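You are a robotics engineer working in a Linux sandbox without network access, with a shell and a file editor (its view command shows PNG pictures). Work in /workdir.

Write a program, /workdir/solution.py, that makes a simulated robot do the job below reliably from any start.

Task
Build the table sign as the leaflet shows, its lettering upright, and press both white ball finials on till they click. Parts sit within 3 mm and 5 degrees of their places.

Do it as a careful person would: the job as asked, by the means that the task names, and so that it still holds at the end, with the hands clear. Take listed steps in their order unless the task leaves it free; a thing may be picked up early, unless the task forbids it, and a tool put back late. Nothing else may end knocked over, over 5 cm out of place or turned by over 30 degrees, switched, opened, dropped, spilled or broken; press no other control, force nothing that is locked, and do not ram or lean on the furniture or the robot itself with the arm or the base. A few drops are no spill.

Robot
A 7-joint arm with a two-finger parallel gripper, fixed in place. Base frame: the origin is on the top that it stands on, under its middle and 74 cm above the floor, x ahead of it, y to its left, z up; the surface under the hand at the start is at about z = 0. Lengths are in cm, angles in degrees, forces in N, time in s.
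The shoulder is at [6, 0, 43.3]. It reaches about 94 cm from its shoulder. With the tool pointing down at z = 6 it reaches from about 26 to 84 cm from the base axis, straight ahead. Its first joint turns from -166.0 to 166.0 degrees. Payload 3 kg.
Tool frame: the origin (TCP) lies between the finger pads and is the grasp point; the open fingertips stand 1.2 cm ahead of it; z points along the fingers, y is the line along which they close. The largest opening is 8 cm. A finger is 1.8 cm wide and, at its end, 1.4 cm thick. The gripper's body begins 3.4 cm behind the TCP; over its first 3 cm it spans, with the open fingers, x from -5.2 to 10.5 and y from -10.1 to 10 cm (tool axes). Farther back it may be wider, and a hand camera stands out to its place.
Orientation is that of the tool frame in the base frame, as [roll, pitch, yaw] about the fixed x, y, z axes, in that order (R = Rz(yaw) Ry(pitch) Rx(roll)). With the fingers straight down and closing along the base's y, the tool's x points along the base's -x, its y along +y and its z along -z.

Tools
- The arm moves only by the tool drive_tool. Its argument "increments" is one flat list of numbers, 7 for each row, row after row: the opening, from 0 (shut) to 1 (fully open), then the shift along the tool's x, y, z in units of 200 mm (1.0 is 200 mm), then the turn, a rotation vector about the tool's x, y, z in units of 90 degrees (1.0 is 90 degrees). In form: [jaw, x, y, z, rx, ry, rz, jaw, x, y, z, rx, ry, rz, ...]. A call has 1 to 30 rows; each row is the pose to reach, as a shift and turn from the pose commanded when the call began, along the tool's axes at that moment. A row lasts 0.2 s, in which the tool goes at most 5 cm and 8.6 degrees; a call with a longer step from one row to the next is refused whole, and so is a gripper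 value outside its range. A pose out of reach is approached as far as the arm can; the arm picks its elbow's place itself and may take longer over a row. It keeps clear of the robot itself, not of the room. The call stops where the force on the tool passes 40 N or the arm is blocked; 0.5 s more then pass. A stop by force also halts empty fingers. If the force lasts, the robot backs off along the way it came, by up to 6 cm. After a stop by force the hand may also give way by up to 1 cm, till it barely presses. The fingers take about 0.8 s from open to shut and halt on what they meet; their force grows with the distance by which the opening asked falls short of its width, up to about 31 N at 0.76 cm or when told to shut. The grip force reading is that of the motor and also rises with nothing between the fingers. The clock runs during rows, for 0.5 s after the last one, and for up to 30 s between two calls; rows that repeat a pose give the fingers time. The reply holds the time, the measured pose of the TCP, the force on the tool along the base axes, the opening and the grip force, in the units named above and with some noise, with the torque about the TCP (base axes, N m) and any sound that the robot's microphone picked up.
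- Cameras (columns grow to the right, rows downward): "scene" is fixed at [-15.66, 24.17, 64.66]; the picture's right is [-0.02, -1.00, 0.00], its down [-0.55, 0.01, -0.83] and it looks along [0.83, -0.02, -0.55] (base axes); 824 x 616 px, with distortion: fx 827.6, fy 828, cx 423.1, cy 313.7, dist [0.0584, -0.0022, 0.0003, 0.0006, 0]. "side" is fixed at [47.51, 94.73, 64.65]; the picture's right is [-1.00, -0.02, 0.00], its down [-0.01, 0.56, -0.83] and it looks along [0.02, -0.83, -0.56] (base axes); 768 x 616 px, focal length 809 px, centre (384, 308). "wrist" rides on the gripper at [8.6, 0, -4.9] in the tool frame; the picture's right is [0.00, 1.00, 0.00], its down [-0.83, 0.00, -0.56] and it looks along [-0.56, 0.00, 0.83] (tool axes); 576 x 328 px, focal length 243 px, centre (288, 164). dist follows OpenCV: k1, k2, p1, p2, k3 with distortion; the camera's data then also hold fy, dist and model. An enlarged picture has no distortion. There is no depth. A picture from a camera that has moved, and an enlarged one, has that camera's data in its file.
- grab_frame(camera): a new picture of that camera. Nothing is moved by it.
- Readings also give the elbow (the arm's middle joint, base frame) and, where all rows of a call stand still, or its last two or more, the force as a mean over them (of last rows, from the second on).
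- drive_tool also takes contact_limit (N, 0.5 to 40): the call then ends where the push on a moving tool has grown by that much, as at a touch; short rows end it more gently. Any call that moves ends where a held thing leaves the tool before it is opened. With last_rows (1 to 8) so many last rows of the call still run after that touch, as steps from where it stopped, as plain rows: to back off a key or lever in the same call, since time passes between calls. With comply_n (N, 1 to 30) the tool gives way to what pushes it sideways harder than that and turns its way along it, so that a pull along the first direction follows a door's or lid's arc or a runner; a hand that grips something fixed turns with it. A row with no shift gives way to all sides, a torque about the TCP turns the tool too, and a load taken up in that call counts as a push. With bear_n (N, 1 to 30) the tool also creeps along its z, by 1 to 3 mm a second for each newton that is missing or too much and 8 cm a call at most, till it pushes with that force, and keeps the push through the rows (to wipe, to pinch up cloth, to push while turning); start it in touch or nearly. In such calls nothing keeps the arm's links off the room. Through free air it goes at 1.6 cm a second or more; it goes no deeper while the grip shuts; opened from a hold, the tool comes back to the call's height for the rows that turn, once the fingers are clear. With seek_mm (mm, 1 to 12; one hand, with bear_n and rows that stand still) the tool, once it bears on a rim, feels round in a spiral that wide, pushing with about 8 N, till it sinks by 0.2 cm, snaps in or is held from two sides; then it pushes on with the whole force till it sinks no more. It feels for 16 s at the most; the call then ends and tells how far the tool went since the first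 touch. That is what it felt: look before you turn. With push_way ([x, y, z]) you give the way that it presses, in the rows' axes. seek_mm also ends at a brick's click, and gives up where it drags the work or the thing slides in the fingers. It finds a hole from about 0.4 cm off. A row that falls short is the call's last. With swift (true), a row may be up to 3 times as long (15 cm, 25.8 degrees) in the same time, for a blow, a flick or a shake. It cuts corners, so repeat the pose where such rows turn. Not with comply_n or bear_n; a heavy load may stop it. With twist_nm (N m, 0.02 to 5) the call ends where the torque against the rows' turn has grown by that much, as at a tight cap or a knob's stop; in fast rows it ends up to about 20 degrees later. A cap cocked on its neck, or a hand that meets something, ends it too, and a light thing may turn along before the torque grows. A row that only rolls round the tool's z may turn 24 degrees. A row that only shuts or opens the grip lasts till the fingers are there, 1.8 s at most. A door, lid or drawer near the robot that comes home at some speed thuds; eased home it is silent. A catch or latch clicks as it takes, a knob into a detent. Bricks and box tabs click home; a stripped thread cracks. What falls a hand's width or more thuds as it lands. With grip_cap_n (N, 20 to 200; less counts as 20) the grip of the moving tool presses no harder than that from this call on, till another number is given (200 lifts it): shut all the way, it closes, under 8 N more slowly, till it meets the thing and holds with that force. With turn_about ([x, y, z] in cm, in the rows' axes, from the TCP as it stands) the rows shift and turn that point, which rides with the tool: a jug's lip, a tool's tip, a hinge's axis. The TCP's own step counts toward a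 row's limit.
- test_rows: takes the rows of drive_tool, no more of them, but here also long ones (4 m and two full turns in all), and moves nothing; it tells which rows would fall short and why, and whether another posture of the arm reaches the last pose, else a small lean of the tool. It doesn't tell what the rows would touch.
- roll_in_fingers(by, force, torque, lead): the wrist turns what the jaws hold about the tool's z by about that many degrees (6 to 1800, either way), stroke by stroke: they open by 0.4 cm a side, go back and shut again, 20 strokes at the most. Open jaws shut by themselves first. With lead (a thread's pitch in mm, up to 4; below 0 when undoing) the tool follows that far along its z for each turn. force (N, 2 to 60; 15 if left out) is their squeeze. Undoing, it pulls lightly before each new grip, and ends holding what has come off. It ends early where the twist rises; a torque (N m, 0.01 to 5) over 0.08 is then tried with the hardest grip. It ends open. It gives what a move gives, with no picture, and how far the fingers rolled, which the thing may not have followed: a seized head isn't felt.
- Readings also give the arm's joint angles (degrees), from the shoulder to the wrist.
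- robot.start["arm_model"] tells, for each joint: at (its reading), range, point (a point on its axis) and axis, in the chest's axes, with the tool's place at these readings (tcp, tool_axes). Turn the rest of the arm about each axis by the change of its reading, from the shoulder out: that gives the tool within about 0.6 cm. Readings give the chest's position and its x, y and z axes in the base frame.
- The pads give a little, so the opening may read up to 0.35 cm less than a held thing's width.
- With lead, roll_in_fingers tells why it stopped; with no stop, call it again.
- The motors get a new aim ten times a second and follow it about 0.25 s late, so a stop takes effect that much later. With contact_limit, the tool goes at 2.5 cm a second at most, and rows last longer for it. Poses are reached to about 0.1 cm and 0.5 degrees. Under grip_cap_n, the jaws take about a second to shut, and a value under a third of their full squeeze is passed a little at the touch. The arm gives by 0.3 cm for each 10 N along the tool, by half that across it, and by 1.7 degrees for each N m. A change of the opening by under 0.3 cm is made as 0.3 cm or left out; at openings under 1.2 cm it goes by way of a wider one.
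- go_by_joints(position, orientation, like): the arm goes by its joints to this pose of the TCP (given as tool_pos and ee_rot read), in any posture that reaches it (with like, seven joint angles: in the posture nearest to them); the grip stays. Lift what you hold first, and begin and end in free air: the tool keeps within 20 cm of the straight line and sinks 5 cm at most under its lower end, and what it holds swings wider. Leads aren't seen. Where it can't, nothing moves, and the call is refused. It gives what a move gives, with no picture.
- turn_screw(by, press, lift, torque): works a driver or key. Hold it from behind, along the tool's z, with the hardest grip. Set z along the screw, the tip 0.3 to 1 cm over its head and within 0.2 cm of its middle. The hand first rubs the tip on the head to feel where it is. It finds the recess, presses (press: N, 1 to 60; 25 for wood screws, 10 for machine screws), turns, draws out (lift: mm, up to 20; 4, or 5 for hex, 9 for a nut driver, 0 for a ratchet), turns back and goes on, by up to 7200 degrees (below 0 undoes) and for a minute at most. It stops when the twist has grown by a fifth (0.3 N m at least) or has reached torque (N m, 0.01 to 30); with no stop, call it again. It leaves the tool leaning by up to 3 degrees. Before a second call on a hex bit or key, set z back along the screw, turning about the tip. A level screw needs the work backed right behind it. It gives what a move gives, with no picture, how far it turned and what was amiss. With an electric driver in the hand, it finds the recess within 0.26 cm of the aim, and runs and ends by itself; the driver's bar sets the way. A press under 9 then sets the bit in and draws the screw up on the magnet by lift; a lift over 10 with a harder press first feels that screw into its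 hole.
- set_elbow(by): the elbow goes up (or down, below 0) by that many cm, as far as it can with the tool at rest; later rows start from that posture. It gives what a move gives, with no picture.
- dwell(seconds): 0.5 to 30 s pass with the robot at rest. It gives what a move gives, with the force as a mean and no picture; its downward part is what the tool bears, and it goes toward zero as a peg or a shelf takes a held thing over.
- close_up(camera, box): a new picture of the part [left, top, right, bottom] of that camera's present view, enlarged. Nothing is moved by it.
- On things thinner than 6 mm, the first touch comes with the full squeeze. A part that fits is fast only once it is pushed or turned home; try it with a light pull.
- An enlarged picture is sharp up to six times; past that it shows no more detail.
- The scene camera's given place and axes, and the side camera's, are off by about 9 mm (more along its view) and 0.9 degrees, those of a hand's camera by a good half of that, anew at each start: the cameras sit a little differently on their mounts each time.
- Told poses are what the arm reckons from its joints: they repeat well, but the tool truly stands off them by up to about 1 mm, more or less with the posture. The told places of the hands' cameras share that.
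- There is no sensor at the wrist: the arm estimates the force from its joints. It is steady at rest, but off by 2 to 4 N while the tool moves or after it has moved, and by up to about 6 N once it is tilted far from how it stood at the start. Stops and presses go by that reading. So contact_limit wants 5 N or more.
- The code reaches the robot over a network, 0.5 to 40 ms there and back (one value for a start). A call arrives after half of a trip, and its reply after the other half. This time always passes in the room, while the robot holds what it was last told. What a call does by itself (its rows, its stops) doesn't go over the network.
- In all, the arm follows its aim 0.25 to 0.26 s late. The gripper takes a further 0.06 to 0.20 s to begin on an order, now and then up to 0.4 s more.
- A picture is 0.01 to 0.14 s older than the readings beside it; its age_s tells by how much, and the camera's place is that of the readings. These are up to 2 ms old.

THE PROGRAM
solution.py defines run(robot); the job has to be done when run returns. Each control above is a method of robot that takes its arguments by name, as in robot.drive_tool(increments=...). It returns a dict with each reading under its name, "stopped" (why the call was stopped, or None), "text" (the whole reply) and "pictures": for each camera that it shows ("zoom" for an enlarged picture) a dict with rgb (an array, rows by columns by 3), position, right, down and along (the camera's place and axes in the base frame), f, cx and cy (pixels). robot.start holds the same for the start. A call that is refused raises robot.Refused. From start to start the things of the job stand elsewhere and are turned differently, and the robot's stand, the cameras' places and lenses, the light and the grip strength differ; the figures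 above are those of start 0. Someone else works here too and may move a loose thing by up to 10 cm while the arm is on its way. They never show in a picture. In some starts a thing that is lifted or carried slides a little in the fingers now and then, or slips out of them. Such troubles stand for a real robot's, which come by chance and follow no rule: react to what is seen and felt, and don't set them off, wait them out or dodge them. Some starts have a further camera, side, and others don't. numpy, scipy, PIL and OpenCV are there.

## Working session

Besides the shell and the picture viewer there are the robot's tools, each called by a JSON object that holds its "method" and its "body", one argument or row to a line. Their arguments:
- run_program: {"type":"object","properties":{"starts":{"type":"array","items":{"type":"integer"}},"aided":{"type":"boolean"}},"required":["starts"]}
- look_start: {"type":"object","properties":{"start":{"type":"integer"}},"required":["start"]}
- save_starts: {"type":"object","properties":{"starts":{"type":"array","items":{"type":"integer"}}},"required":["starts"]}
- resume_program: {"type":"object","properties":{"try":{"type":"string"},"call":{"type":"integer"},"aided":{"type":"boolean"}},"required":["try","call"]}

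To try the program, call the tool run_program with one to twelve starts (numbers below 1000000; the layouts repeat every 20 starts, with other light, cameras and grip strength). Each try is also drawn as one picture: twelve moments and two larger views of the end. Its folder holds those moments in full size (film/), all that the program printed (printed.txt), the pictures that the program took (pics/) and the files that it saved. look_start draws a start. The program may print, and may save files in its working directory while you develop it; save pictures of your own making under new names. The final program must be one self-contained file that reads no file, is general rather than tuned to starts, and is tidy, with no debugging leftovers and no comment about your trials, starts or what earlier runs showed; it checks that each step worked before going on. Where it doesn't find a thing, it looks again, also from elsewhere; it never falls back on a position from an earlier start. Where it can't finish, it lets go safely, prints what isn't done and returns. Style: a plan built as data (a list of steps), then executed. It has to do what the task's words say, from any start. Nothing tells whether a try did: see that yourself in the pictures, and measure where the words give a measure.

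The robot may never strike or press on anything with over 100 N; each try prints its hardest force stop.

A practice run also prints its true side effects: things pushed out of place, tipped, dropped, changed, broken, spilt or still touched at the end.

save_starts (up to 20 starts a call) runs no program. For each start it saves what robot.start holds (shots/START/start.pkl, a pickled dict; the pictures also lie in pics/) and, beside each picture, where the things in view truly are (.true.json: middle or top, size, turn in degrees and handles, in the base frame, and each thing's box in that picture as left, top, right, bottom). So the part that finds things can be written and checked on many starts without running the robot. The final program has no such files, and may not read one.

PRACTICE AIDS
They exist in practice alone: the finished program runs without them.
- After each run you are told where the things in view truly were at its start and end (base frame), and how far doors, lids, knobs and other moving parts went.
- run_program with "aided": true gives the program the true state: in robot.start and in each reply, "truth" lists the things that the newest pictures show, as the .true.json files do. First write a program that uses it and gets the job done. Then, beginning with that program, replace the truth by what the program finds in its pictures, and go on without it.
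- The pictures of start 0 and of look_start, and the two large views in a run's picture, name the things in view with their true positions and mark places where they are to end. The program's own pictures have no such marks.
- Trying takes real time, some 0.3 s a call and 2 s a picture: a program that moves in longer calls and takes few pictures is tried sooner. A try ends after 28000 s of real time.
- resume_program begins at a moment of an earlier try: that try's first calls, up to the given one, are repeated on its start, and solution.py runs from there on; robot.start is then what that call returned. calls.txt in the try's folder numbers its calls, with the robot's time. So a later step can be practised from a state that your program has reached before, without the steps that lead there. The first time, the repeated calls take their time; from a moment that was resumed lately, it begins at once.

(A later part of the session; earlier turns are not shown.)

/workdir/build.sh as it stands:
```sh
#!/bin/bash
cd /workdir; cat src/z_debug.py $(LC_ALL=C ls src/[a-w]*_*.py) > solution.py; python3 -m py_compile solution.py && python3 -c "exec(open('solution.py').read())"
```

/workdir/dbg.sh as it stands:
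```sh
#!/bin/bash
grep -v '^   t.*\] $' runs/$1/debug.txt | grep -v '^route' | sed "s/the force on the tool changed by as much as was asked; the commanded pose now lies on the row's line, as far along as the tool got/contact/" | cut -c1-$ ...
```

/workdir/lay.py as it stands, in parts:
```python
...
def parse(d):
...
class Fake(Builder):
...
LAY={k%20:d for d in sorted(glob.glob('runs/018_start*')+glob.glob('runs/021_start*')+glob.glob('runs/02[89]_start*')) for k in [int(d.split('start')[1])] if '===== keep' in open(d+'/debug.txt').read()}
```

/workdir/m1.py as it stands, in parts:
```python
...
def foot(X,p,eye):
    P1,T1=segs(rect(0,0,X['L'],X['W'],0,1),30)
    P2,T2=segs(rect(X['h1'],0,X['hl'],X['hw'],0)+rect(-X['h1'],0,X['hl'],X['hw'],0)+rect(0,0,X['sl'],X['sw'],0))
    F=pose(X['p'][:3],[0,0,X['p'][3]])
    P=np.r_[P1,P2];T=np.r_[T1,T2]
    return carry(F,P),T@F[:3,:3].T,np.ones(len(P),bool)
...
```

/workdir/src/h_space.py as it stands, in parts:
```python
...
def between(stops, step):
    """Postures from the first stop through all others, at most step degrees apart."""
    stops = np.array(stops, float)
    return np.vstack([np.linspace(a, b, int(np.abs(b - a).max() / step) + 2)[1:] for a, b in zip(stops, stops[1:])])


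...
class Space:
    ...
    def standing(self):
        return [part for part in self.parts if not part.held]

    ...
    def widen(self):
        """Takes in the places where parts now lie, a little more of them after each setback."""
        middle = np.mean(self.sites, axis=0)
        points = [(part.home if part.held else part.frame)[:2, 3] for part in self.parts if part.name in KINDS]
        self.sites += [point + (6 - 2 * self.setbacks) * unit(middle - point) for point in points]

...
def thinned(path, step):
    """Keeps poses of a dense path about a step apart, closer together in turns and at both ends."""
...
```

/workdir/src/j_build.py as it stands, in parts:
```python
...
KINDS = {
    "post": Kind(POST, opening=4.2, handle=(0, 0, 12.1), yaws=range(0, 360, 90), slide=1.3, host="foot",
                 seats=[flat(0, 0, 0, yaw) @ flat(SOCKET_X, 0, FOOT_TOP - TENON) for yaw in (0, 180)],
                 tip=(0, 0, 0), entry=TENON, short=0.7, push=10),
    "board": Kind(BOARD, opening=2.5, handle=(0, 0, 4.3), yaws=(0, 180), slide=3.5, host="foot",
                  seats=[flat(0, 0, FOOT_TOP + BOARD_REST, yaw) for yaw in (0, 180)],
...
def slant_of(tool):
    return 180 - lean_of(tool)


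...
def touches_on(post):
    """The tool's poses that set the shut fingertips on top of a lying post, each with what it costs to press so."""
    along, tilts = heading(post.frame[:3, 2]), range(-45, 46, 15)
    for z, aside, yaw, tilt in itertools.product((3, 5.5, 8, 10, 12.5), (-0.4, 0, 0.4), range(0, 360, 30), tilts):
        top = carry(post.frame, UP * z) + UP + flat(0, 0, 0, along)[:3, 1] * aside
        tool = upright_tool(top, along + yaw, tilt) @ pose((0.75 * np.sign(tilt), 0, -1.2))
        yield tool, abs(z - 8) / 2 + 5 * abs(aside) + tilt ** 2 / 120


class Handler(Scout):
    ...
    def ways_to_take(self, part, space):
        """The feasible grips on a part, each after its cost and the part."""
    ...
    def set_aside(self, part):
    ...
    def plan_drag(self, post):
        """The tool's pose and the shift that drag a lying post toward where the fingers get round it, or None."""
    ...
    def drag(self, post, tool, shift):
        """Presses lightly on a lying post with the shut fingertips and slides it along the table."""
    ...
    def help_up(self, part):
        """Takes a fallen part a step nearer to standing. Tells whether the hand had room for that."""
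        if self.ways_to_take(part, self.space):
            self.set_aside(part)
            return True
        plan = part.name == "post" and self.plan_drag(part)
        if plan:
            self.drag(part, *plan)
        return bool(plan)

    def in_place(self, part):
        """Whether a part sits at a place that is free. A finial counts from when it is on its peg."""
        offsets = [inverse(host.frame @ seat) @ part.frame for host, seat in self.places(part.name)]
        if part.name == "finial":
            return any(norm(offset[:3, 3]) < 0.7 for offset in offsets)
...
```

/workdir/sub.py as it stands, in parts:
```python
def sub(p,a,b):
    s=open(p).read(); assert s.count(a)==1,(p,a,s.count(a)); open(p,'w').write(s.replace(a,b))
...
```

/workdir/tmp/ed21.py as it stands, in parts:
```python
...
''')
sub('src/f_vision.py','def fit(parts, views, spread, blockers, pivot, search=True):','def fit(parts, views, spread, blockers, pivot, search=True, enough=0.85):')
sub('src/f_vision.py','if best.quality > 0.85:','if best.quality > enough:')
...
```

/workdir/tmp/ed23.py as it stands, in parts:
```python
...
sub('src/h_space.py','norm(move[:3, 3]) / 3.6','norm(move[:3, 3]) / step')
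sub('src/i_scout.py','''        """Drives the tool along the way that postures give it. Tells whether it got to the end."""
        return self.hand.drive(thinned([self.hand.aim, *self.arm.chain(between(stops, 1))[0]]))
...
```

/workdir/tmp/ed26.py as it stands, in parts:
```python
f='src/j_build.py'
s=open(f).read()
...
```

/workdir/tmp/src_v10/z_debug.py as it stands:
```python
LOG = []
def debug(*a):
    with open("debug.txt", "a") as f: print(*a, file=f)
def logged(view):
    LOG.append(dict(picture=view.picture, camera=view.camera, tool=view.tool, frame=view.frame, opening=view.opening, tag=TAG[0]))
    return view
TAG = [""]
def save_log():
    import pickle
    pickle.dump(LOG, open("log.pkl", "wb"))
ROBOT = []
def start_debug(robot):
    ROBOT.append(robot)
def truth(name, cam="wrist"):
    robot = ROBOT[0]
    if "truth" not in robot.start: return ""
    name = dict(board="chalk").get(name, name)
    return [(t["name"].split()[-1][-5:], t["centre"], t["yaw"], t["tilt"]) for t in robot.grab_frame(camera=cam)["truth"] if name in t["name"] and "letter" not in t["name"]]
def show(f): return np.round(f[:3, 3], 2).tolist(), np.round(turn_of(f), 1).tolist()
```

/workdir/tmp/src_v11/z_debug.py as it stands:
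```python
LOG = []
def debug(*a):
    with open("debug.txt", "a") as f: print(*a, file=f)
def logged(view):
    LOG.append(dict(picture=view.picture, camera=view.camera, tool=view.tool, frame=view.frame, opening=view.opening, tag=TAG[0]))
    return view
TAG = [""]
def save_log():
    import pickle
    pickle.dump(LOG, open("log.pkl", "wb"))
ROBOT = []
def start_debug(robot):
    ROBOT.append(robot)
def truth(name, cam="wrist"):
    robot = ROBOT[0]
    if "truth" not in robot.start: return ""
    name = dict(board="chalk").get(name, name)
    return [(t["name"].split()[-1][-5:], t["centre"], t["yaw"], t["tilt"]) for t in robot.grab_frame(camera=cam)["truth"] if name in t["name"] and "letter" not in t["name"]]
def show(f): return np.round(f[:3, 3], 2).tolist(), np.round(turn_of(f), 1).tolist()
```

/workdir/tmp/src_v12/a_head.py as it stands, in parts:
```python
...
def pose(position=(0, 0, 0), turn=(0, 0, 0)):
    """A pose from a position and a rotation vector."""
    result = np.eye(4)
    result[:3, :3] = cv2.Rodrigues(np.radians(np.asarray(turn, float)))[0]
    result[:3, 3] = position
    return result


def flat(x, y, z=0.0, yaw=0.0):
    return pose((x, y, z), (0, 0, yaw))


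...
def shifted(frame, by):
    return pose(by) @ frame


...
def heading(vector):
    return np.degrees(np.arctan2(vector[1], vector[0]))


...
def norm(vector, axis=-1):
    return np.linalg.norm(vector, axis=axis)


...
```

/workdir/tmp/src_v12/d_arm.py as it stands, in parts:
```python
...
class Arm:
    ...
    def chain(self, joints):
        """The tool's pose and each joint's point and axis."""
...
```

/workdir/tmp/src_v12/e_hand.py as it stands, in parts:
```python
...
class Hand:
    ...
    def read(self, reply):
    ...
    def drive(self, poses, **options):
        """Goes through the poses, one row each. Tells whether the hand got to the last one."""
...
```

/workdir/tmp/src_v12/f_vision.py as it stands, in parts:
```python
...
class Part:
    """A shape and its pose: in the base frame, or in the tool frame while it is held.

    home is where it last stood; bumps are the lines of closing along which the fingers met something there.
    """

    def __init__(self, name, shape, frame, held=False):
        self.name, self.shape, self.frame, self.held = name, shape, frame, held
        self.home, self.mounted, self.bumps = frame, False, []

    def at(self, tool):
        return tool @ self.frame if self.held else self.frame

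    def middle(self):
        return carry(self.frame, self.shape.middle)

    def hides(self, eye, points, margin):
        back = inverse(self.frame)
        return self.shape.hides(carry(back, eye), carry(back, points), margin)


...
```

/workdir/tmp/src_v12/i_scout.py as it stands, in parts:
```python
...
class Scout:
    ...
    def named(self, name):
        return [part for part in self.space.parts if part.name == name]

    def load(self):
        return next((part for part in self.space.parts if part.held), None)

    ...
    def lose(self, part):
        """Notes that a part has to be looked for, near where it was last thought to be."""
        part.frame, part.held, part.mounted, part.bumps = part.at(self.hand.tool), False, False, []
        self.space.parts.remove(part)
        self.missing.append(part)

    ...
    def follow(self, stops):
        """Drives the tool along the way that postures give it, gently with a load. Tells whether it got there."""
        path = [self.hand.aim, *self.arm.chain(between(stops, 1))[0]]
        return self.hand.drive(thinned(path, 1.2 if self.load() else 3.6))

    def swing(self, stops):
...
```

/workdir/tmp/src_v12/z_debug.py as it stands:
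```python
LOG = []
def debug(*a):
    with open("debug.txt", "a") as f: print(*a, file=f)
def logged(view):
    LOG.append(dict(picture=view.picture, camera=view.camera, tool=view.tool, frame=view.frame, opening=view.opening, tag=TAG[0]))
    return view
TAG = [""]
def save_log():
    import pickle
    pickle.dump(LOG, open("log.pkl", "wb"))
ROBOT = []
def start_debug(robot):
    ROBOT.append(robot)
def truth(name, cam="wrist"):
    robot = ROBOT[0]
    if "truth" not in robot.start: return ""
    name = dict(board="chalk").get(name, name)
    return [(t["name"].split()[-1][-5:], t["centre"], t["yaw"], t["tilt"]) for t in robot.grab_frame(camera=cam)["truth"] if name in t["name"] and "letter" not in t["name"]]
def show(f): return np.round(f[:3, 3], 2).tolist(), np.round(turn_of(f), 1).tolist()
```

```bash
cd /workdir && grep -n -B12 -A2 'stops so far: 1, the hardest' runs/059_start618/debug.txt | head -24 | cut -c1-420; grep -n -B6 -A1 'passed its limit' runs/059_start618/debug.txt | tail -9 | cut -c1-420; echo; grep -n -m1 -B22 'TROUBLE there is no free way' runs/059_start618/debug.txt | cut -c1-200
```

```text
191-   t 310.1 p [0.84, 52.65, 28.05] F [0.1, -0.9, -1.3] w 0.0 q [92, 10, 3, 130, 8, 42, 68] 
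192-route level 20 lack -0.0 gap 1.2 [[88.0, 38.0, 0.0, 121.0, 0.0, 20.0, -19.0]]
193-   t 313.9 p [7.68, 55.96, 21.5] F [0.4, 0.1, -3.1] w 0.0 q [80, 22, 8, 125, -6, 34, -15] 
194-   t 314.9 p [7.69, 55.96, 21.52] F [0.6, 0.3, -3.1] w 0.0 q [80, 22, 8, 125, -5, 34, -15] 
195-   t 316.7 p [7.71, 56.15, 9.12] F [-2.1, 1.5, -1.8] w 0.0 q [81, 39, 6, 121, -10, 21, -12] 
196-   t 317.7 p [7.71, 56.14, 9.14] F [-2.2, 1.7, -1.9] w 0.0 q [81, 39, 6, 121, -10, 21, -12] 
197-   t 318.5 p [7.71, 55.96, 9.1] F [-0.6, -1.2, -2.0] w 0.0 q [82, 39, 5, 121, -10, 20, -11] 
198-   t 319.5 p [7.71, 55.97, 9.1] F [-0.7, -1.4, -2.1] w 0.0 q [82, 39, 5, 121, -10, 20, -11] 
199-elbow 1.8 1.8
200-   t 320.5 p [7.73, 56.01, 5.14] F [-0.9, -0.5, -2.2] w 0.0 q [82, 45, 5, 118, -11, 18, -12] 
201-   t 323.1 p [7.78, 56.0, 3.01] F [-0.8, -0.4, -1.1] w 0.0 q [82, 48, 4, 116, -11, 16, -11] ["stopped in row 10: the force on the tool changed by as much as was asked; the commanded pose now lies on the row's line, as far along as the tool got"]
202-   t 323.8 p [7.78, 56.02, 3.01] F [-0.6, -2.0, 3.0] w 0.0 q [82, 48, 4, 116, -11, 16, -11] 
203:   t 324.7 p [7.62, 56.08, 3.01] F [-1.1, -1.8, 6.9] w 0.04 q [83, 48, 4, 116, -11, 16, -11] ['stops so far: 1, the hardest at 40 N', 'stopped in row 2: the force on the tool passed its limit at 40 N (the readings are from after the stop); the commanded pose is now the measured one']
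204-dragged [-3.5  2.   0. ] [-0.16  0.08  0.  ] [-1.1 -1.8  6.9] [ 0.06 -0.02 -0.11]
205:   t 326.0 p [7.63, 56.11, 3.01] F [-0.1, 0.7, -0.8] w 0.0 q [83, 48, 4, 116, -11, 16, -11] ['stops so far: 1, the hardest at 40 N']
206:   t 327.4 p [7.68, 56.12, 9.05] F [0.6, 0.6, -2.5] w 0.0 q [81, 39, 6, 121, -11, 21, -11] ['stops so far: 1, the hardest at 40 N']
207:   t 328.4 p [7.64, 56.11, 9.05] F [0.0, 0.5, -2.4] w 0.0 q [81, 39, 6, 121, -11, 21, -11] ['stops so far: 1, the hardest at 40 N']
208:   t 330.1 p [7.64, 56.11, 9.05] F [-0.1, 0.7, -2.4] w 4.18 q [81, 39, 6, 121, -11, 21, -11] ['stops so far: 1, the hardest at 40 N']
209-route level 20 lack -2.5 gap 5.0 [[68.0, 19.0, 0.0, 114.0, 7.0, 50.0, -116.0]]
210:   t 334.4 p [26.79, 56.19, 29.88] F [-1.7, 0.8, -2.8] w 4.18 q [49, 20, 21, 114, -2, 50, -110] ['stops so far: 1, the hardest at 40 N']
211:   t 335.4 p [26.76, 56.19, 29.87] F [-1.6, 0.6, -2.6] w 4.18 q [49, 20, 21, 114, -2, 50, -110] ['stops so far: 1, the hardest at 40 N']
212:   t 336.6 p [26.77, 56.11, 29.88] F [-3.7, -0.4, -1.8] w 4.18 q [48, 20, 21, 114, -2, 50, -111] ['stops so far: 1, the hardest at 40 N']
213:   t 337.6 p [26.78, 56.11, 29.89] F [-3.7, -0.5, -1.6] w 4.18 q [48, 20, 21, 114, -2, 50, -111] ['stops so far: 1, the hardest at 40 N']
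214:   t 338.3 p [26.77, 56.13, 29.89] F [-1.2, 0.3, -1.5] w 4.18 q [49, 20, 21, 114, -2, 50, -110] ['stops so far: 1, the hardest at 40 N']
--
242-   t 386.9 p [12.63, 57.14, 9.11] F [-0.1, -0.6, -1.8] w 0.0 q [62, 43, 19, 116, -32, 26, -2] ['stops so far: 1, the hardest at 40 N']
243-   t 387.9 p [12.64, 57.13, 9.11] F [-0.4, -0.4, -2.4] w 0.0 q [62, 43, 19, 116, -32, 26, -2] ['stops so far: 1, the hardest at 40 N']
244-elbow 1.3 1.3
245-   t 388.9 p [12.53, 57.17, 5.08] F [-0.8, -1.0, -0.5] w 0.0 q [64, 48, 16, 114, -34, 23, -1] ['stops so far: 1, the hardest at 40 N']
246-   t 391.5 p [12.54, 57.2, 3.01] F [-1.7, 0.4, -1.9] w 0.0 q [65, 51, 16, 111, -34, 22, -1] ['stops so far: 1, the hardest at 40 N', "stopped in row 10: the force on the tool changed by as much as was asked; the commanded pose now lies on the row's line, as far along as the tool got"]
247-   t 392.2 p [12.53, 57.22, 3.0] F [-1.6, -1.7, 2.9] w 0.0 q [65, 51, 16, 111, -34, 22, -1] ['stops so far: 1, the hardest at 40 N']
248:   t 394.1 p [10.02, 57.82, 3.03] F [-1.6, 1.2, 0.2] w 0.0 q [67, 52, 16, 111, -34, 22, 2] ['stops so far: 2, the hardest at 40 N', 'stopped in row 7: the force on the tool passed its limit at 40 N (the readings are from after the stop); the commanded pose is now the measured one']
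249-dragged [-7.7  2.1  0. ] [-2.52  0.62  0.02] [-1.6  1.2  0.2] [-0.06  0.05 -0.09]

607-fit ['post']  q 0.87 [ 0.   -0.   -0.01] [ 0. -0.  0.] -> ([-4.29, 35.65, 1.11], [22.2, 88.0, -22.1]) n1208 L71
608-fit ['post']  q 0.91 [-0.01 -0.01 -0.02] [-0.  0.  0.] -> ([-4.31, 35.64, 1.09], [111.5, -28.1, 111.5]) n440 L71
609-fit ['post']  q 0.92 [-0.    0.01 -0.01] [ 0. -0. -0.] -> ([-4.31, 35.66, 1.1], [111.5, -28.1, 111.5]) n407 L71
610-fit ['post']  q 0.93 [-0.01  0.01 -0.01] [ 0. -0.  0.] -> ([-4.32, 35.66, 1.1], [111.5, -28.1, 111.5]) n411 L71
611-fit ['post']  q 0.92 [-0.   -0.   -0.01] [ 0. -0.  0.] -> ([-4.31, 35.66, 1.1], [111.5, -28.1, 111.6]) n1259 L71
612-EXAMINED post q 0.92 [ 2.12 32.2   1.11] lean 90 [(90, 397), (90, 510), (90, 586)] [('post', [2.1, 32.2, 1.1], -28.0, 90), ('post', [20.3, 53.2, 8.7], 19.0, 0)]
613-free spot [46. 30.  0.] 16.519173075564087 1.0
614-free spot [-7. 39.  0.] 13.669769370833908 0.96875
615-free spot [43. 24.  0.] 13.419262722447064 1.0
616-free spot [50. 24.  0.] 12.06387202569114 1.0
617-set aside 125 pick slant 10 handle 4.1 put slant 10 lean 90 -> 90
618-   t 892.1 p [-0.33, 32.8, 26.1] F [-1.6, 2.0, -1.8] w 4.18 q [98, -19, 3, 170, 46, 25, 78] ['stops so far: 2, the hardest at 40 N']
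619-route level 36 lack 1.0 gap 0.0 [[97.0, 27.0, -2.0, 152.0, -50.0, 10.0, -7.0]]
620-   t 894.0 p [-0.31, 32.73, 31.74] F [-2.4, 0.1, -1.7] w 4.18 q [91, -31, 6, 170, 36, 38, 88] ['stops so far: 2, the hardest at 40 N']
621-   t 894.9 p [-0.31, 32.78, 37.3] F [-1.0, -1.1, -2.7] w 4.18 q [88, -40, 6, 166, 30, 49, 94] ['stops so far: 2, the hardest at 40 N']
622-   t 895.8 p [-0.31, 32.74, 42.06] F [-0.5, 0.0, -2.2] w 4.18 q [86, -44, 6, 162, 28, 58, 97] ['stops so far: 2, the hardest at 40 N']
623-   t 896.9 p [-0.32, 32.75, 42.02] F [-0.7, -0.2, -1.9] w 4.18 q [86, -44, 6, 162, 28, 58, 97] ['stops so far: 2, the hardest at 40 N']
624-   t 899.9 p [12.39, 37.45, 42.03] F [-0.6, -0.1, -1.4] w 4.18 q [81, -23, 0, 142, 0, 70, 0] ['stops so far: 2, the hardest at 40 N']
625-route level 36 lack 1.0 gap 0.0 [[97.0, 27.0, -2.0, 152.0, -50.0, 10.0, -7.0]]
626-   t 901.5 p [12.39, 37.46, 42.01] F [-0.5, -0.1, -1.2] w 4.18 q [81, -23, 0, 142, 0, 70, 0] ['stops so far: 2, the hardest at 40 N']
627-   t 902.3 p [12.39, 37.46, 42.01] F [-0.3, -0.2, -1.4] w 4.18 q [81, -23, 0, 142, 0, 70, 0] ['stops so far: 2, the hardest at 40 N']
628-route level 36 lack 1.0 gap 0.0 [[97.0, 27.0, -2.0, 152.0, -50.0, 10.0, -7.0]]
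629:TROUBLE there is no free way for the arm [('foot', [14.0, 51.0, 1.6], 19.0, 0), ('post', [2.1, 32.2, 1.1], -28.0, 90), ('post', [20.3, 53.2, 8.7], 19.0, 0), ('board', [27.5, 32.0, 7.2], -90.0, 0),
```

View /workdir/runs/059_start618/film.png

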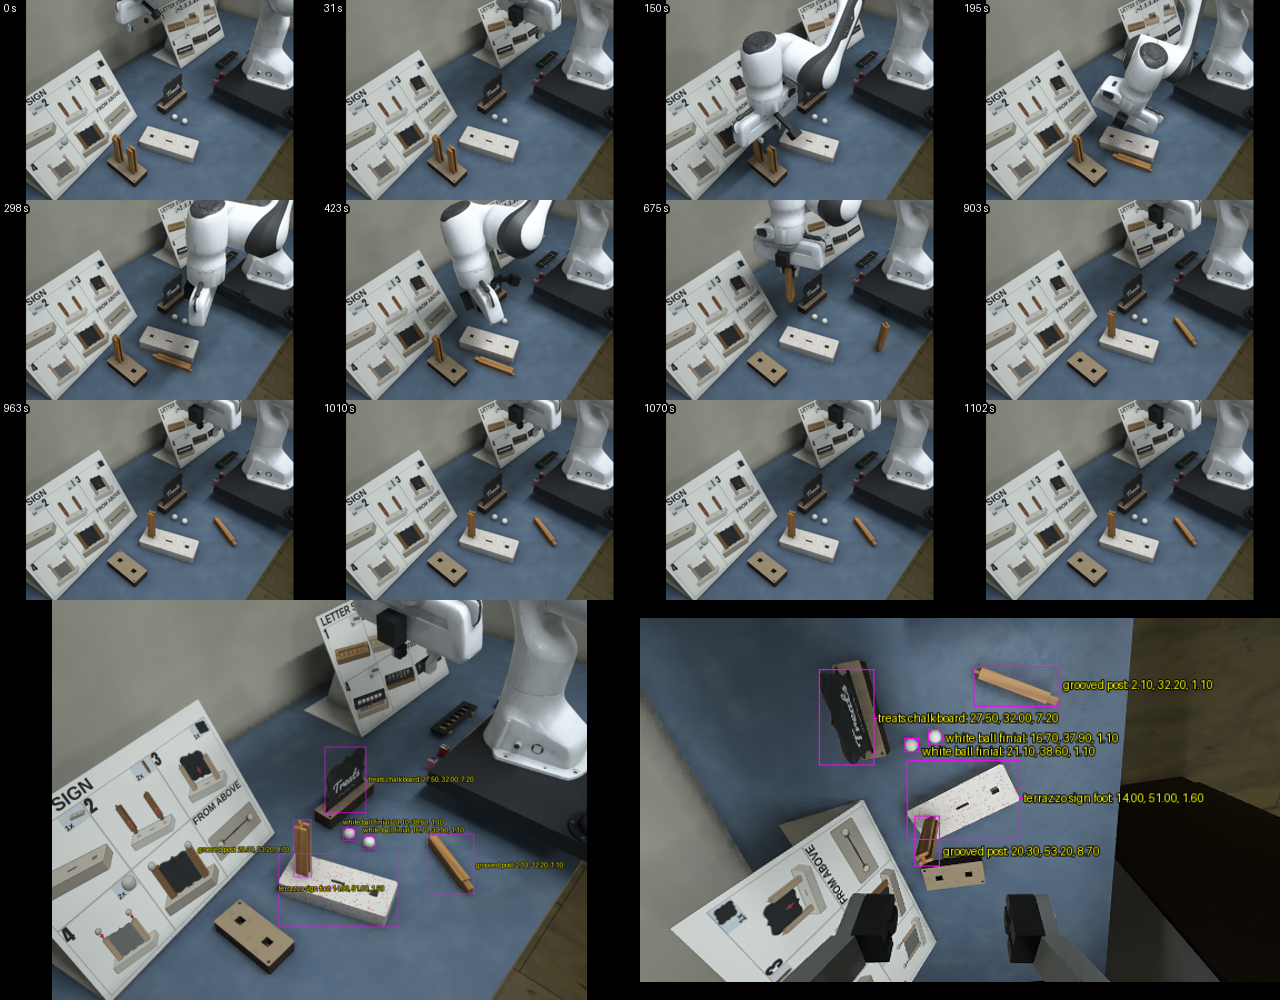

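```bash
cd /workdir && cat > tmp/ed27.py <<'EOF'
from sub import sub
f='src/j_build.py'
sub(f,'''    """The tool's poses that set the shut fingertips on top of a lying post, each with what it costs to press so."""
    along, tilts = heading(post.frame[:3, 2]), range(-45, 46, 15)
''','''    """The tool's poses that set an edge of the shut fingertips on a lying post, each with what it costs to press so."""
    along, tilts = heading(post.frame[:3, 2]), (-45, -30, -15, 15, 30, 45)
''')
sub(f,'''        """Takes a fallen part a step nearer to standing. Tells whether the hand had room for that."""
        if self.ways_to_take(part, self.space):
            self.set_aside(part)
            return True
        plan = part.name == "post" and self.plan_drag(part)
        if plan:
            self.drag(part, *plan)
        return bool(plan)
''','''        """Takes a fallen part a step nearer to standing. Tells whether the hand had room for that.

        A post is dragged where the fingers do not get round it, and also every other time if lifting it fails.
        """
        part.tries += 1
        ways = self.ways_to_take(part, self.space)
        plan = part.name == "post" and (not ways or part.tries % 2 == 0) and self.plan_drag(part)
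        if plan:
            self.drag(part, *plan)
        elif ways:
            self.set_aside(part)
        return bool(plan or ways)
''')
sub('src/f_vision.py','''    home is where it last stood; bumps are the lines of closing along which the fingers met something there.
''','''    home is where it last stood; bumps are the lines of closing along which the fingers met something there;
    tries counts how often the hand set out to help it up from there.
''')
sub('src/f_vision.py','''        self.home, self.mounted, self.bumps = frame, False, []
''','''        self.home, self.mounted, self.bumps, self.tries = frame, False, [], 0
''')
sub('src/i_scout.py','''        part.frame, part.held, part.mounted, part.bumps = part.at(self.hand.tool), False, False, []
''','''        part.frame, part.held, part.mounted, part.bumps, part.tries = part.at(self.hand.tool), False, False, [], 0
''')
sub('src/i_scout.py','''        """Drives the tool along the way that postures give it, gently with a load. Tells whether it got there."""
        path = [self.hand.aim, *self.arm.chain(between(stops, 1))[0]]
        return self.hand.drive(thinned(path, 1.2 if self.load() else 3.6))
''','''        """Drives the tool along the way that postures give it. Tells whether it got there.

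        A finial is carried slowly, since it would roll on with the hand's speed if it fell.
        """
        path = [self.hand.aim, *self.arm.chain(between(stops, 1))[0]]
        return self.hand.drive(thinned(path, 1.2 if self.load() in self.named("finial") else 3.6))
''')
EOF
python3 tmp/ed27.py && cat > tmp/drag2.py <<'EOF'
exec(open('lay.py').read())
import time,sys
Fake.bare=lambda self,p: np.ones((1,)+p.shape[:-1],bool)
def case(k,mid,yaw,z,seat_near):
    b=Fake(LAY[k]); foot=b.named('foot')[0].frame
    post,other=b.named('post')
    other.frame=min((foot@s for s in KINDS['post'].seats),key=lambda f:norm(f[:2,3]-seat_near)); other.mounted=True
    print('foot',show(foot))
    for flip in (0,180):
        post.frame=flat(*mid,z,yaw+flip)@pose(turn=(0,90,0))@flat(0,0,-7.3,0 if z>1 else 90)
        b.space.widen(); b.space.setbacks=1
        for leg in range(3):
            t=time.time(); n=len(b.ways_to_take(post,b.space)); plan=b.plan_drag(post)
            print(k,flip,'ways',n,plan and (round(slant_of(plan[0])),plan[1].round(1)),'%.0fs'%(time.time()-t),flush=True)
            if not plan or (n and leg): break
            post.frame=shifted(post.frame,plan[1])
if sys.argv[1]=='a': case(18,(2.1,32.2),-28,1.1,(20.3,53.2))
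else: case(19,(8.8,30.7),-49,0.9,(6.1,47.8))
EOF
(timeout 300 python3 tmp/drag2.py a > tmp/d0.txt 2>&1 & timeout 300 python3 tmp/drag2.py b > tmp/d1.txt 2>&1; wait); cat tmp/d0.txt tmp/d1.txt
```

```text
foot ([14.08, 50.99, 0.01], [0.0, 0.0, 18.8])
18 0 ways 1 (30, array([-5.7,  5.7,  0. ])) 9s
18 0 ways 28 (15, array([4., 0., 0.])) 8s
18 180 ways 2 (15, array([0., 4., 0.])) 10s
18 180 ways 33 (15, array([-3.9,  1. ,  0. ])) 8s
foot ([9.46, 42.07, 0.01], [0.0, 0.0, 121.7])
19 0 ways 0 (15, array([-10.4,   6. ,   0. ])) 8s
19 0 ways 29 (15, array([-2.8,  2.8,  0. ])) 8s
19 180 ways 0 (15, array([-10.4,   6. ,   0. ])) 8s
19 180 ways 30 (15, array([-2.8,  2.8,  0. ])) 8s
```

```bash
cd /workdir && cp -r src tmp/src_v13 && ./build.sh && cat x10.py >> solution.py
```

```text
(no output)
```

{"method": "run_program", "body": {
  "starts": [618,619],
  "aided": true
}}

```text
start 618: the program ran to its end; ended at 1413 s after 786 calls; force stops 0; side effects: none; picture: runs/060_start618/film.png
truly, at the start (base frame, cm): terrazzo sign foot middle [14.0, 51.0, 1.6], turned 19.0 degrees; grooved post middle [15.3, 67.5, 8.0], turned 0.0 degrees; grooved post middle [21.7, 67.5, 8.0], turned 0.0 degrees; treats chalkboard middle [27.5, 32.0, 7.2], turned -90.0 degrees; white ball finial middle [16.7, 37.9, 1.1], turned -175.0 degrees; white ball finial middle [21.1, 38.6, 1.1], turned 81.0 degrees; pink letter block middle [20.3, 9.0, 1.5], turned -90.0 degrees
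truly, at the end (base frame, cm): terrazzo sign foot middle [14.0, 51.0, 1.6], turned 19.0 degrees; grooved post middle [20.3, 53.2, 8.7], turned 19.0 degrees; grooved post middle [7.7, 48.8, 8.7], turned -161.0 degrees; treats chalkboard middle [27.5, 32.0, 7.2], turned -90.0 degrees; white ball finial middle [16.7, 37.9, 1.1], turned -175.0 degrees; white ball finial middle [21.1, 38.6, 1.1], turned 81.0 degrees; leaflet middle [39.5, 69.9, 13.3], turned -82.0 degrees
Setback while trying to stand the first post in the foot: the post is not in the fingers.
Setback while trying to stand the first post in the foot: the post is not in the fingers.
Setback while trying to stand the first post in the foot: the post is not in the fingers.
Setback while trying to stand the second post in the foot: the post is not in the fingers.
Setback while trying to stand the second post in the foot: the post is not in the fingers.
Setback while trying to stand the second post in the foot: the post is not in the fingers.
The sign is built.

start 619: the program ran to its end; ended at 1006 s after 590 calls; force stops 0; side effects: none; picture: runs/060_start619/film.png
truly, at the start (base frame, cm): terrazzo sign foot middle [9.6, 42.2, 1.6], turned -58.0 degrees; grooved post middle [15.3, 67.5, 8.0], turned 0.0 degrees; grooved post middle [21.7, 67.5, 8.0], turned 0.0 degrees; treats chalkboard middle [27.5, 32.0, 7.2], turned -90.0 degrees; white ball finial middle [32.4, 57.4, 1.1], turned -10.0 degrees; white ball finial middle [24.0, 36.3, 1.1], turned -76.0 degrees
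truly, at the end (base frame, cm): terrazzo sign foot middle [9.6, 42.2, 1.6], turned -58.0 degrees; grooved post middle [13.1, 36.5, 8.7], turned -58.0 degrees; grooved post middle [6.1, 47.8, 8.7], turned 121.0 degrees; treats chalkboard middle [27.5, 32.0, 7.2], turned -90.0 degrees; white ball finial middle [32.4, 57.4, 1.1], turned -10.0 degrees; white ball finial middle [24.0, 36.3, 1.1], turned -76.0 degrees; yellow letter block middle [13.5, 9.5, 1.5], turned 0.0 degrees; pink letter block middle [20.3, 9.0, 1.5], turned -90.0 degrees
Setback while trying to stand the first post in the foot: the post is not in the fingers.
Setback while trying to stand the second post in the foot: the post is not in the fingers.
The sign is built.
```

```bash
cd /workdir; for r in $(ls -d runs/06*_start61[89]); do echo "#### $r"; ./dbg.sh ${r#runs/} 400 | grep -E 'DROP|DRAG|dragged|EXAMINED|TROUBLE|set aside|left the tool|passed its|REFUSED' | sed "s/TROUBLE \([^[]*\)\[.*/TROUBLE \1/; s/\[([0-9]*, [0-9]*).*)\] \[(/[(/" | uniq | cut -c1-200; done
```

```text
#### runs/060_start618
DROP PLAN 0.23470170253789485
DROPPED [('post', [8.7, 55.3, 0.9], 110.0, 90), ('post', [21.7, 67.5, 8.0], 0.0, 0)]
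TROUBLE the post is not in the fingers 
EXAMINED post q 0.90 [ 8.69 55.2   0.9 ] lean 90 [('post', [8.7, 55.3, 0.9], 110.0, 90), ('post', [21.7, 67.5, 8.0], 0.0, 0)]
FORCED DRAG 0 (([12.32, 56.75, 3.28], [-176.5, 15.2, 23.2]), 15, array([-7.72740661,  2.07055236,  0.        ]))
dragged [-7.7  2.1  0. ] [-7.85  2.09 -0.01] [-1.6  1.9  5.8] [ 0.01  0.08 -0.06]
EXAMINED post q 0.94 [ 3.72 56.72  0.9 ] lean 90 [(90, 497)] [('post', [3.7, 56.7, 0.9], 113.0, 90), ('post', [21.7, 67.5, 8.0], 0.0, 0)]
set aside 27 pick slant 10 handle 8.1 put slant 80 lean 90 -> 0
   t 375.2 p [3.01, 56.36, 6.51] F [-0.9, -0.3, -2.1] w 0.0 q [98, 43, -5, 120, -24, 16, 94] ['stopped in row 5: the held thing left the tool; the commanded pose is now the measured one']
TROUBLE the post is not in the fingers 
EXAMINED post q 0.85 [ 3.25 56.31  0.43] lean 90 [(90, 493)] [('post', [3.2, 56.4, 0.9], 110.0, 90), ('post', [21.7, 67.5, 8.0], 0.0, 0)]
set aside 70 pick slant 10 handle 8.1 put slant 80 lean 90 -> 0
   t 472.9 p [45.96, 28.97, 21.58] F [-3.7, 0.4, -3.8] w 0.0 q [28, 19, -4, 152, 143, 74, 6] ['heard: thud', 'stopped in row 4: the held thing left the tool; the commanded pose is now the measured one
TROUBLE the post is not in the fingers 
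EXAMINED post q 0.85 [45.45 30.37  7.25] lean 0 [('post', [45.5, 30.4, 7.3], -28.0, 0), ('post', [21.7, 67.5, 8.0], 0.0, 0)]
DROP PLAN 1.1709899222060418
   t 668.0 p [19.9, 45.21, 32.07] F [-0.4, 0.4, -1.8] w 0.0 q [67, -2, 11, 139, -26, 48, -7] ['heard: thud', 'stopped in row 15: the held thing left the tool; the commanded pose is now the measured on
TROUBLE the post is not in the fingers 
EXAMINED post q 0.92 [18.61 43.92  1.1 ] lean 90 [('post', [18.6, 43.9, 1.1], 18.0, 90), ('post', [7.7, 48.8, 8.7], -161.0, 0)]
set aside 116 pick slant 10 handle 6.1 put slant 10 lean 90 -> 90
   t 839.1 p [43.93, 34.42, 14.11] F [1.0, -0.9, -2.3] w 0.0 q [61, 30, -17, 125, 12, 38, 4] ['heard: thud', 'stopped: the held thing left the tool; the commanded pose is now the measured one']
TROUBLE the post is not in the fingers 
EXAMINED post q 0.90 [43.91 33.93  1.13] lean 90 [('post', [43.9, 33.9, 1.1], 118.0, 90), ('post', [7.7, 48.8, 8.7], -161.0, 0)]
set aside 75 pick slant 20 handle 12.1 put slant 70 lean 90 -> 0
   t 968.1 p [39.91, 31.3, 6.58] F [0.0, 1.3, -2.5] w 0.0 q [18, 39, 16, 128, -131, 11, -54] ['stopped in row 5: the held thing left the tool; the commanded pose is now the measured one']
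TROUBLE the post is not in the fingers 
EXAMINED post q 0.87 [43.55 33.59  1.13] lean 90 [(90, 525)] [('post', [43.5, 33.6, 1.1], -135.0, 90), ('post', [7.7, 48.8, 8.7], -161.0, 0)]
set aside 57 pick slant 1 handle 12.1 put slant 90 lean 90 -> 0
   t 1070.5 p [46.19, 33.95, 15.58] F [-4.3, 2.2, -2.5] w 0.0 q [118, 89, -50, 142, -147, 91, 66] ['stopped in row 9: the held thing left the tool; the commanded pose is now the measured one']
REFUSED [46. 34. 31.] [ 133.   93.  -70.  155. -159.   84.   84.] it found no way there; nothing moved
EXAMINED post q 0.25 [45.58 35.56  7.  ] lean 12 [(12, -165)] [('post', [50.1, 40.7, 1.1], 61.0, 90), ('post', [7.7, 48.8, 8.7], -161.0, 0)]
EXAMINED post q 0.92 [50.06 40.67  1.08] lean 90 [('post', [50.1, 40.7, 1.1], 61.0, 90), ('post', [7.7, 48.8, 8.7], -161.0, 0)]
set aside 51 pick slant 0 handle 8.1 put slant 90 lean 90 -> 0
EXAMINED post q 0.83 [41.42 25.94  7.29] lean 0 [(0, 418)] [('post', [41.4, 26.0, 7.3], -120.0, 0), ('post', [7.7, 48.8, 8.7], -161.0, 0)]
#### runs/060_start619
DROP PLAN 0.9914720088096688
DROPPED [('post', [15.3, 67.5, 8.0], 0.0, 0), ('post', [16.5, 42.2, 0.9], 32.0, 90)]
TROUBLE the post is not in the fingers 
EXAMINED post q 0.88 [16.48 42.32  0.8 ] lean 90 [('post', [15.3, 67.5, 8.0], 0.0, 0), ('post', [16.5, 42.2, 0.9], 32.0, 90)]
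FORCED DRAG 0 (([15.74, 43.49, 3.27], [150.3, -82.9, 19.8]), 15, array([2.07055236, 7.72740661, 0.        ]))
dragged [2.1 7.7 0. ] [2.07 7.65 0.01] [ 1.8 -2.8  5.5] [ 0.02  0.1  -0.03]
EXAMINED post q 0.91 [18.51 49.83  0.83] lean 90 [(90, 567)] [('post', [15.3, 67.5, 8.0], 0.0, 0), ('post', [18.5, 49.7, 0.9], 32.0, 90)]
set aside 22 pick slant 10 handle 8.1 put slant 80 lean 90 -> 0
EXAMINED post q 0.91 [22.05 50.43  7.26] lean 0 [(0, 457)] [('post', [15.3, 67.5, 8.0], 0.0, 0), ('post', [22.0, 50.3, 7.3], 60.0, 0)]
DROP PLAN 9.585175922177345e-05
DROPPED [('post', [12.9, 47.9, 0.9], -149.0, 90), ('post', [6.1, 47.8, 8.7], 121.0, 0)]
TROUBLE the post is not in the fingers 
EXAMINED post q 0.89 [12.88 48.04  0.83] lean 90 [('post', [12.9, 47.9, 0.9], -149.0, 90), ('post', [6.1, 47.8, 8.7], 121.0, 0)]
FORCED DRAG 0 (([11.14, 50.14, 3.27], [168.3, 46.6, -22.2]), 15, array([6.92820323, 4.        , 0.        ]))
dragged [6.9 4.  0. ] [6.86 3.99 0.01] [-3.  -0.7  6.5] [ 0.11 -0.03 -0.01]
EXAMINED post q 0.86 [19.69 52.21  0.53] lean 90 [(90, 506)] [('post', [19.5, 52.0, 0.9], -135.0, 90), ('post', [6.1, 47.8, 8.7], 121.0, 0)]
set aside 109 pick slant 10 handle 8.1 put slant 10 lean 90 -> 90
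EXAMINED post q 0.92 [-0.78 58.66  0.81] lean 90 [(90, 580)] [('post', [-0.7, 58.6, 0.9], -120.0, 90), ('post', [6.1, 47.8, 8.7], 121.0, 0)]
set aside 12 pick slant 10 handle 12.1 put slant 80 lean 90 -> 0
EXAMINED post q 0.89 [-0.93 61.65  7.26] lean 0 [(0, 429)] [('post', [-0.9, 61.5, 7.3], -90.0, 0), ('post', [6.1, 47.8, 8.7], 121.0, 0)]
```

```bash
cd /workdir && python3 final.py && cp solution.py tmp/final_v4.py && wc -l solution.py && python3 -c "import ast;ast.parse(open('solution.py').read())"
```

```text
once: []
1965 lines; longest 120 over120 0
1965 solution.py
```

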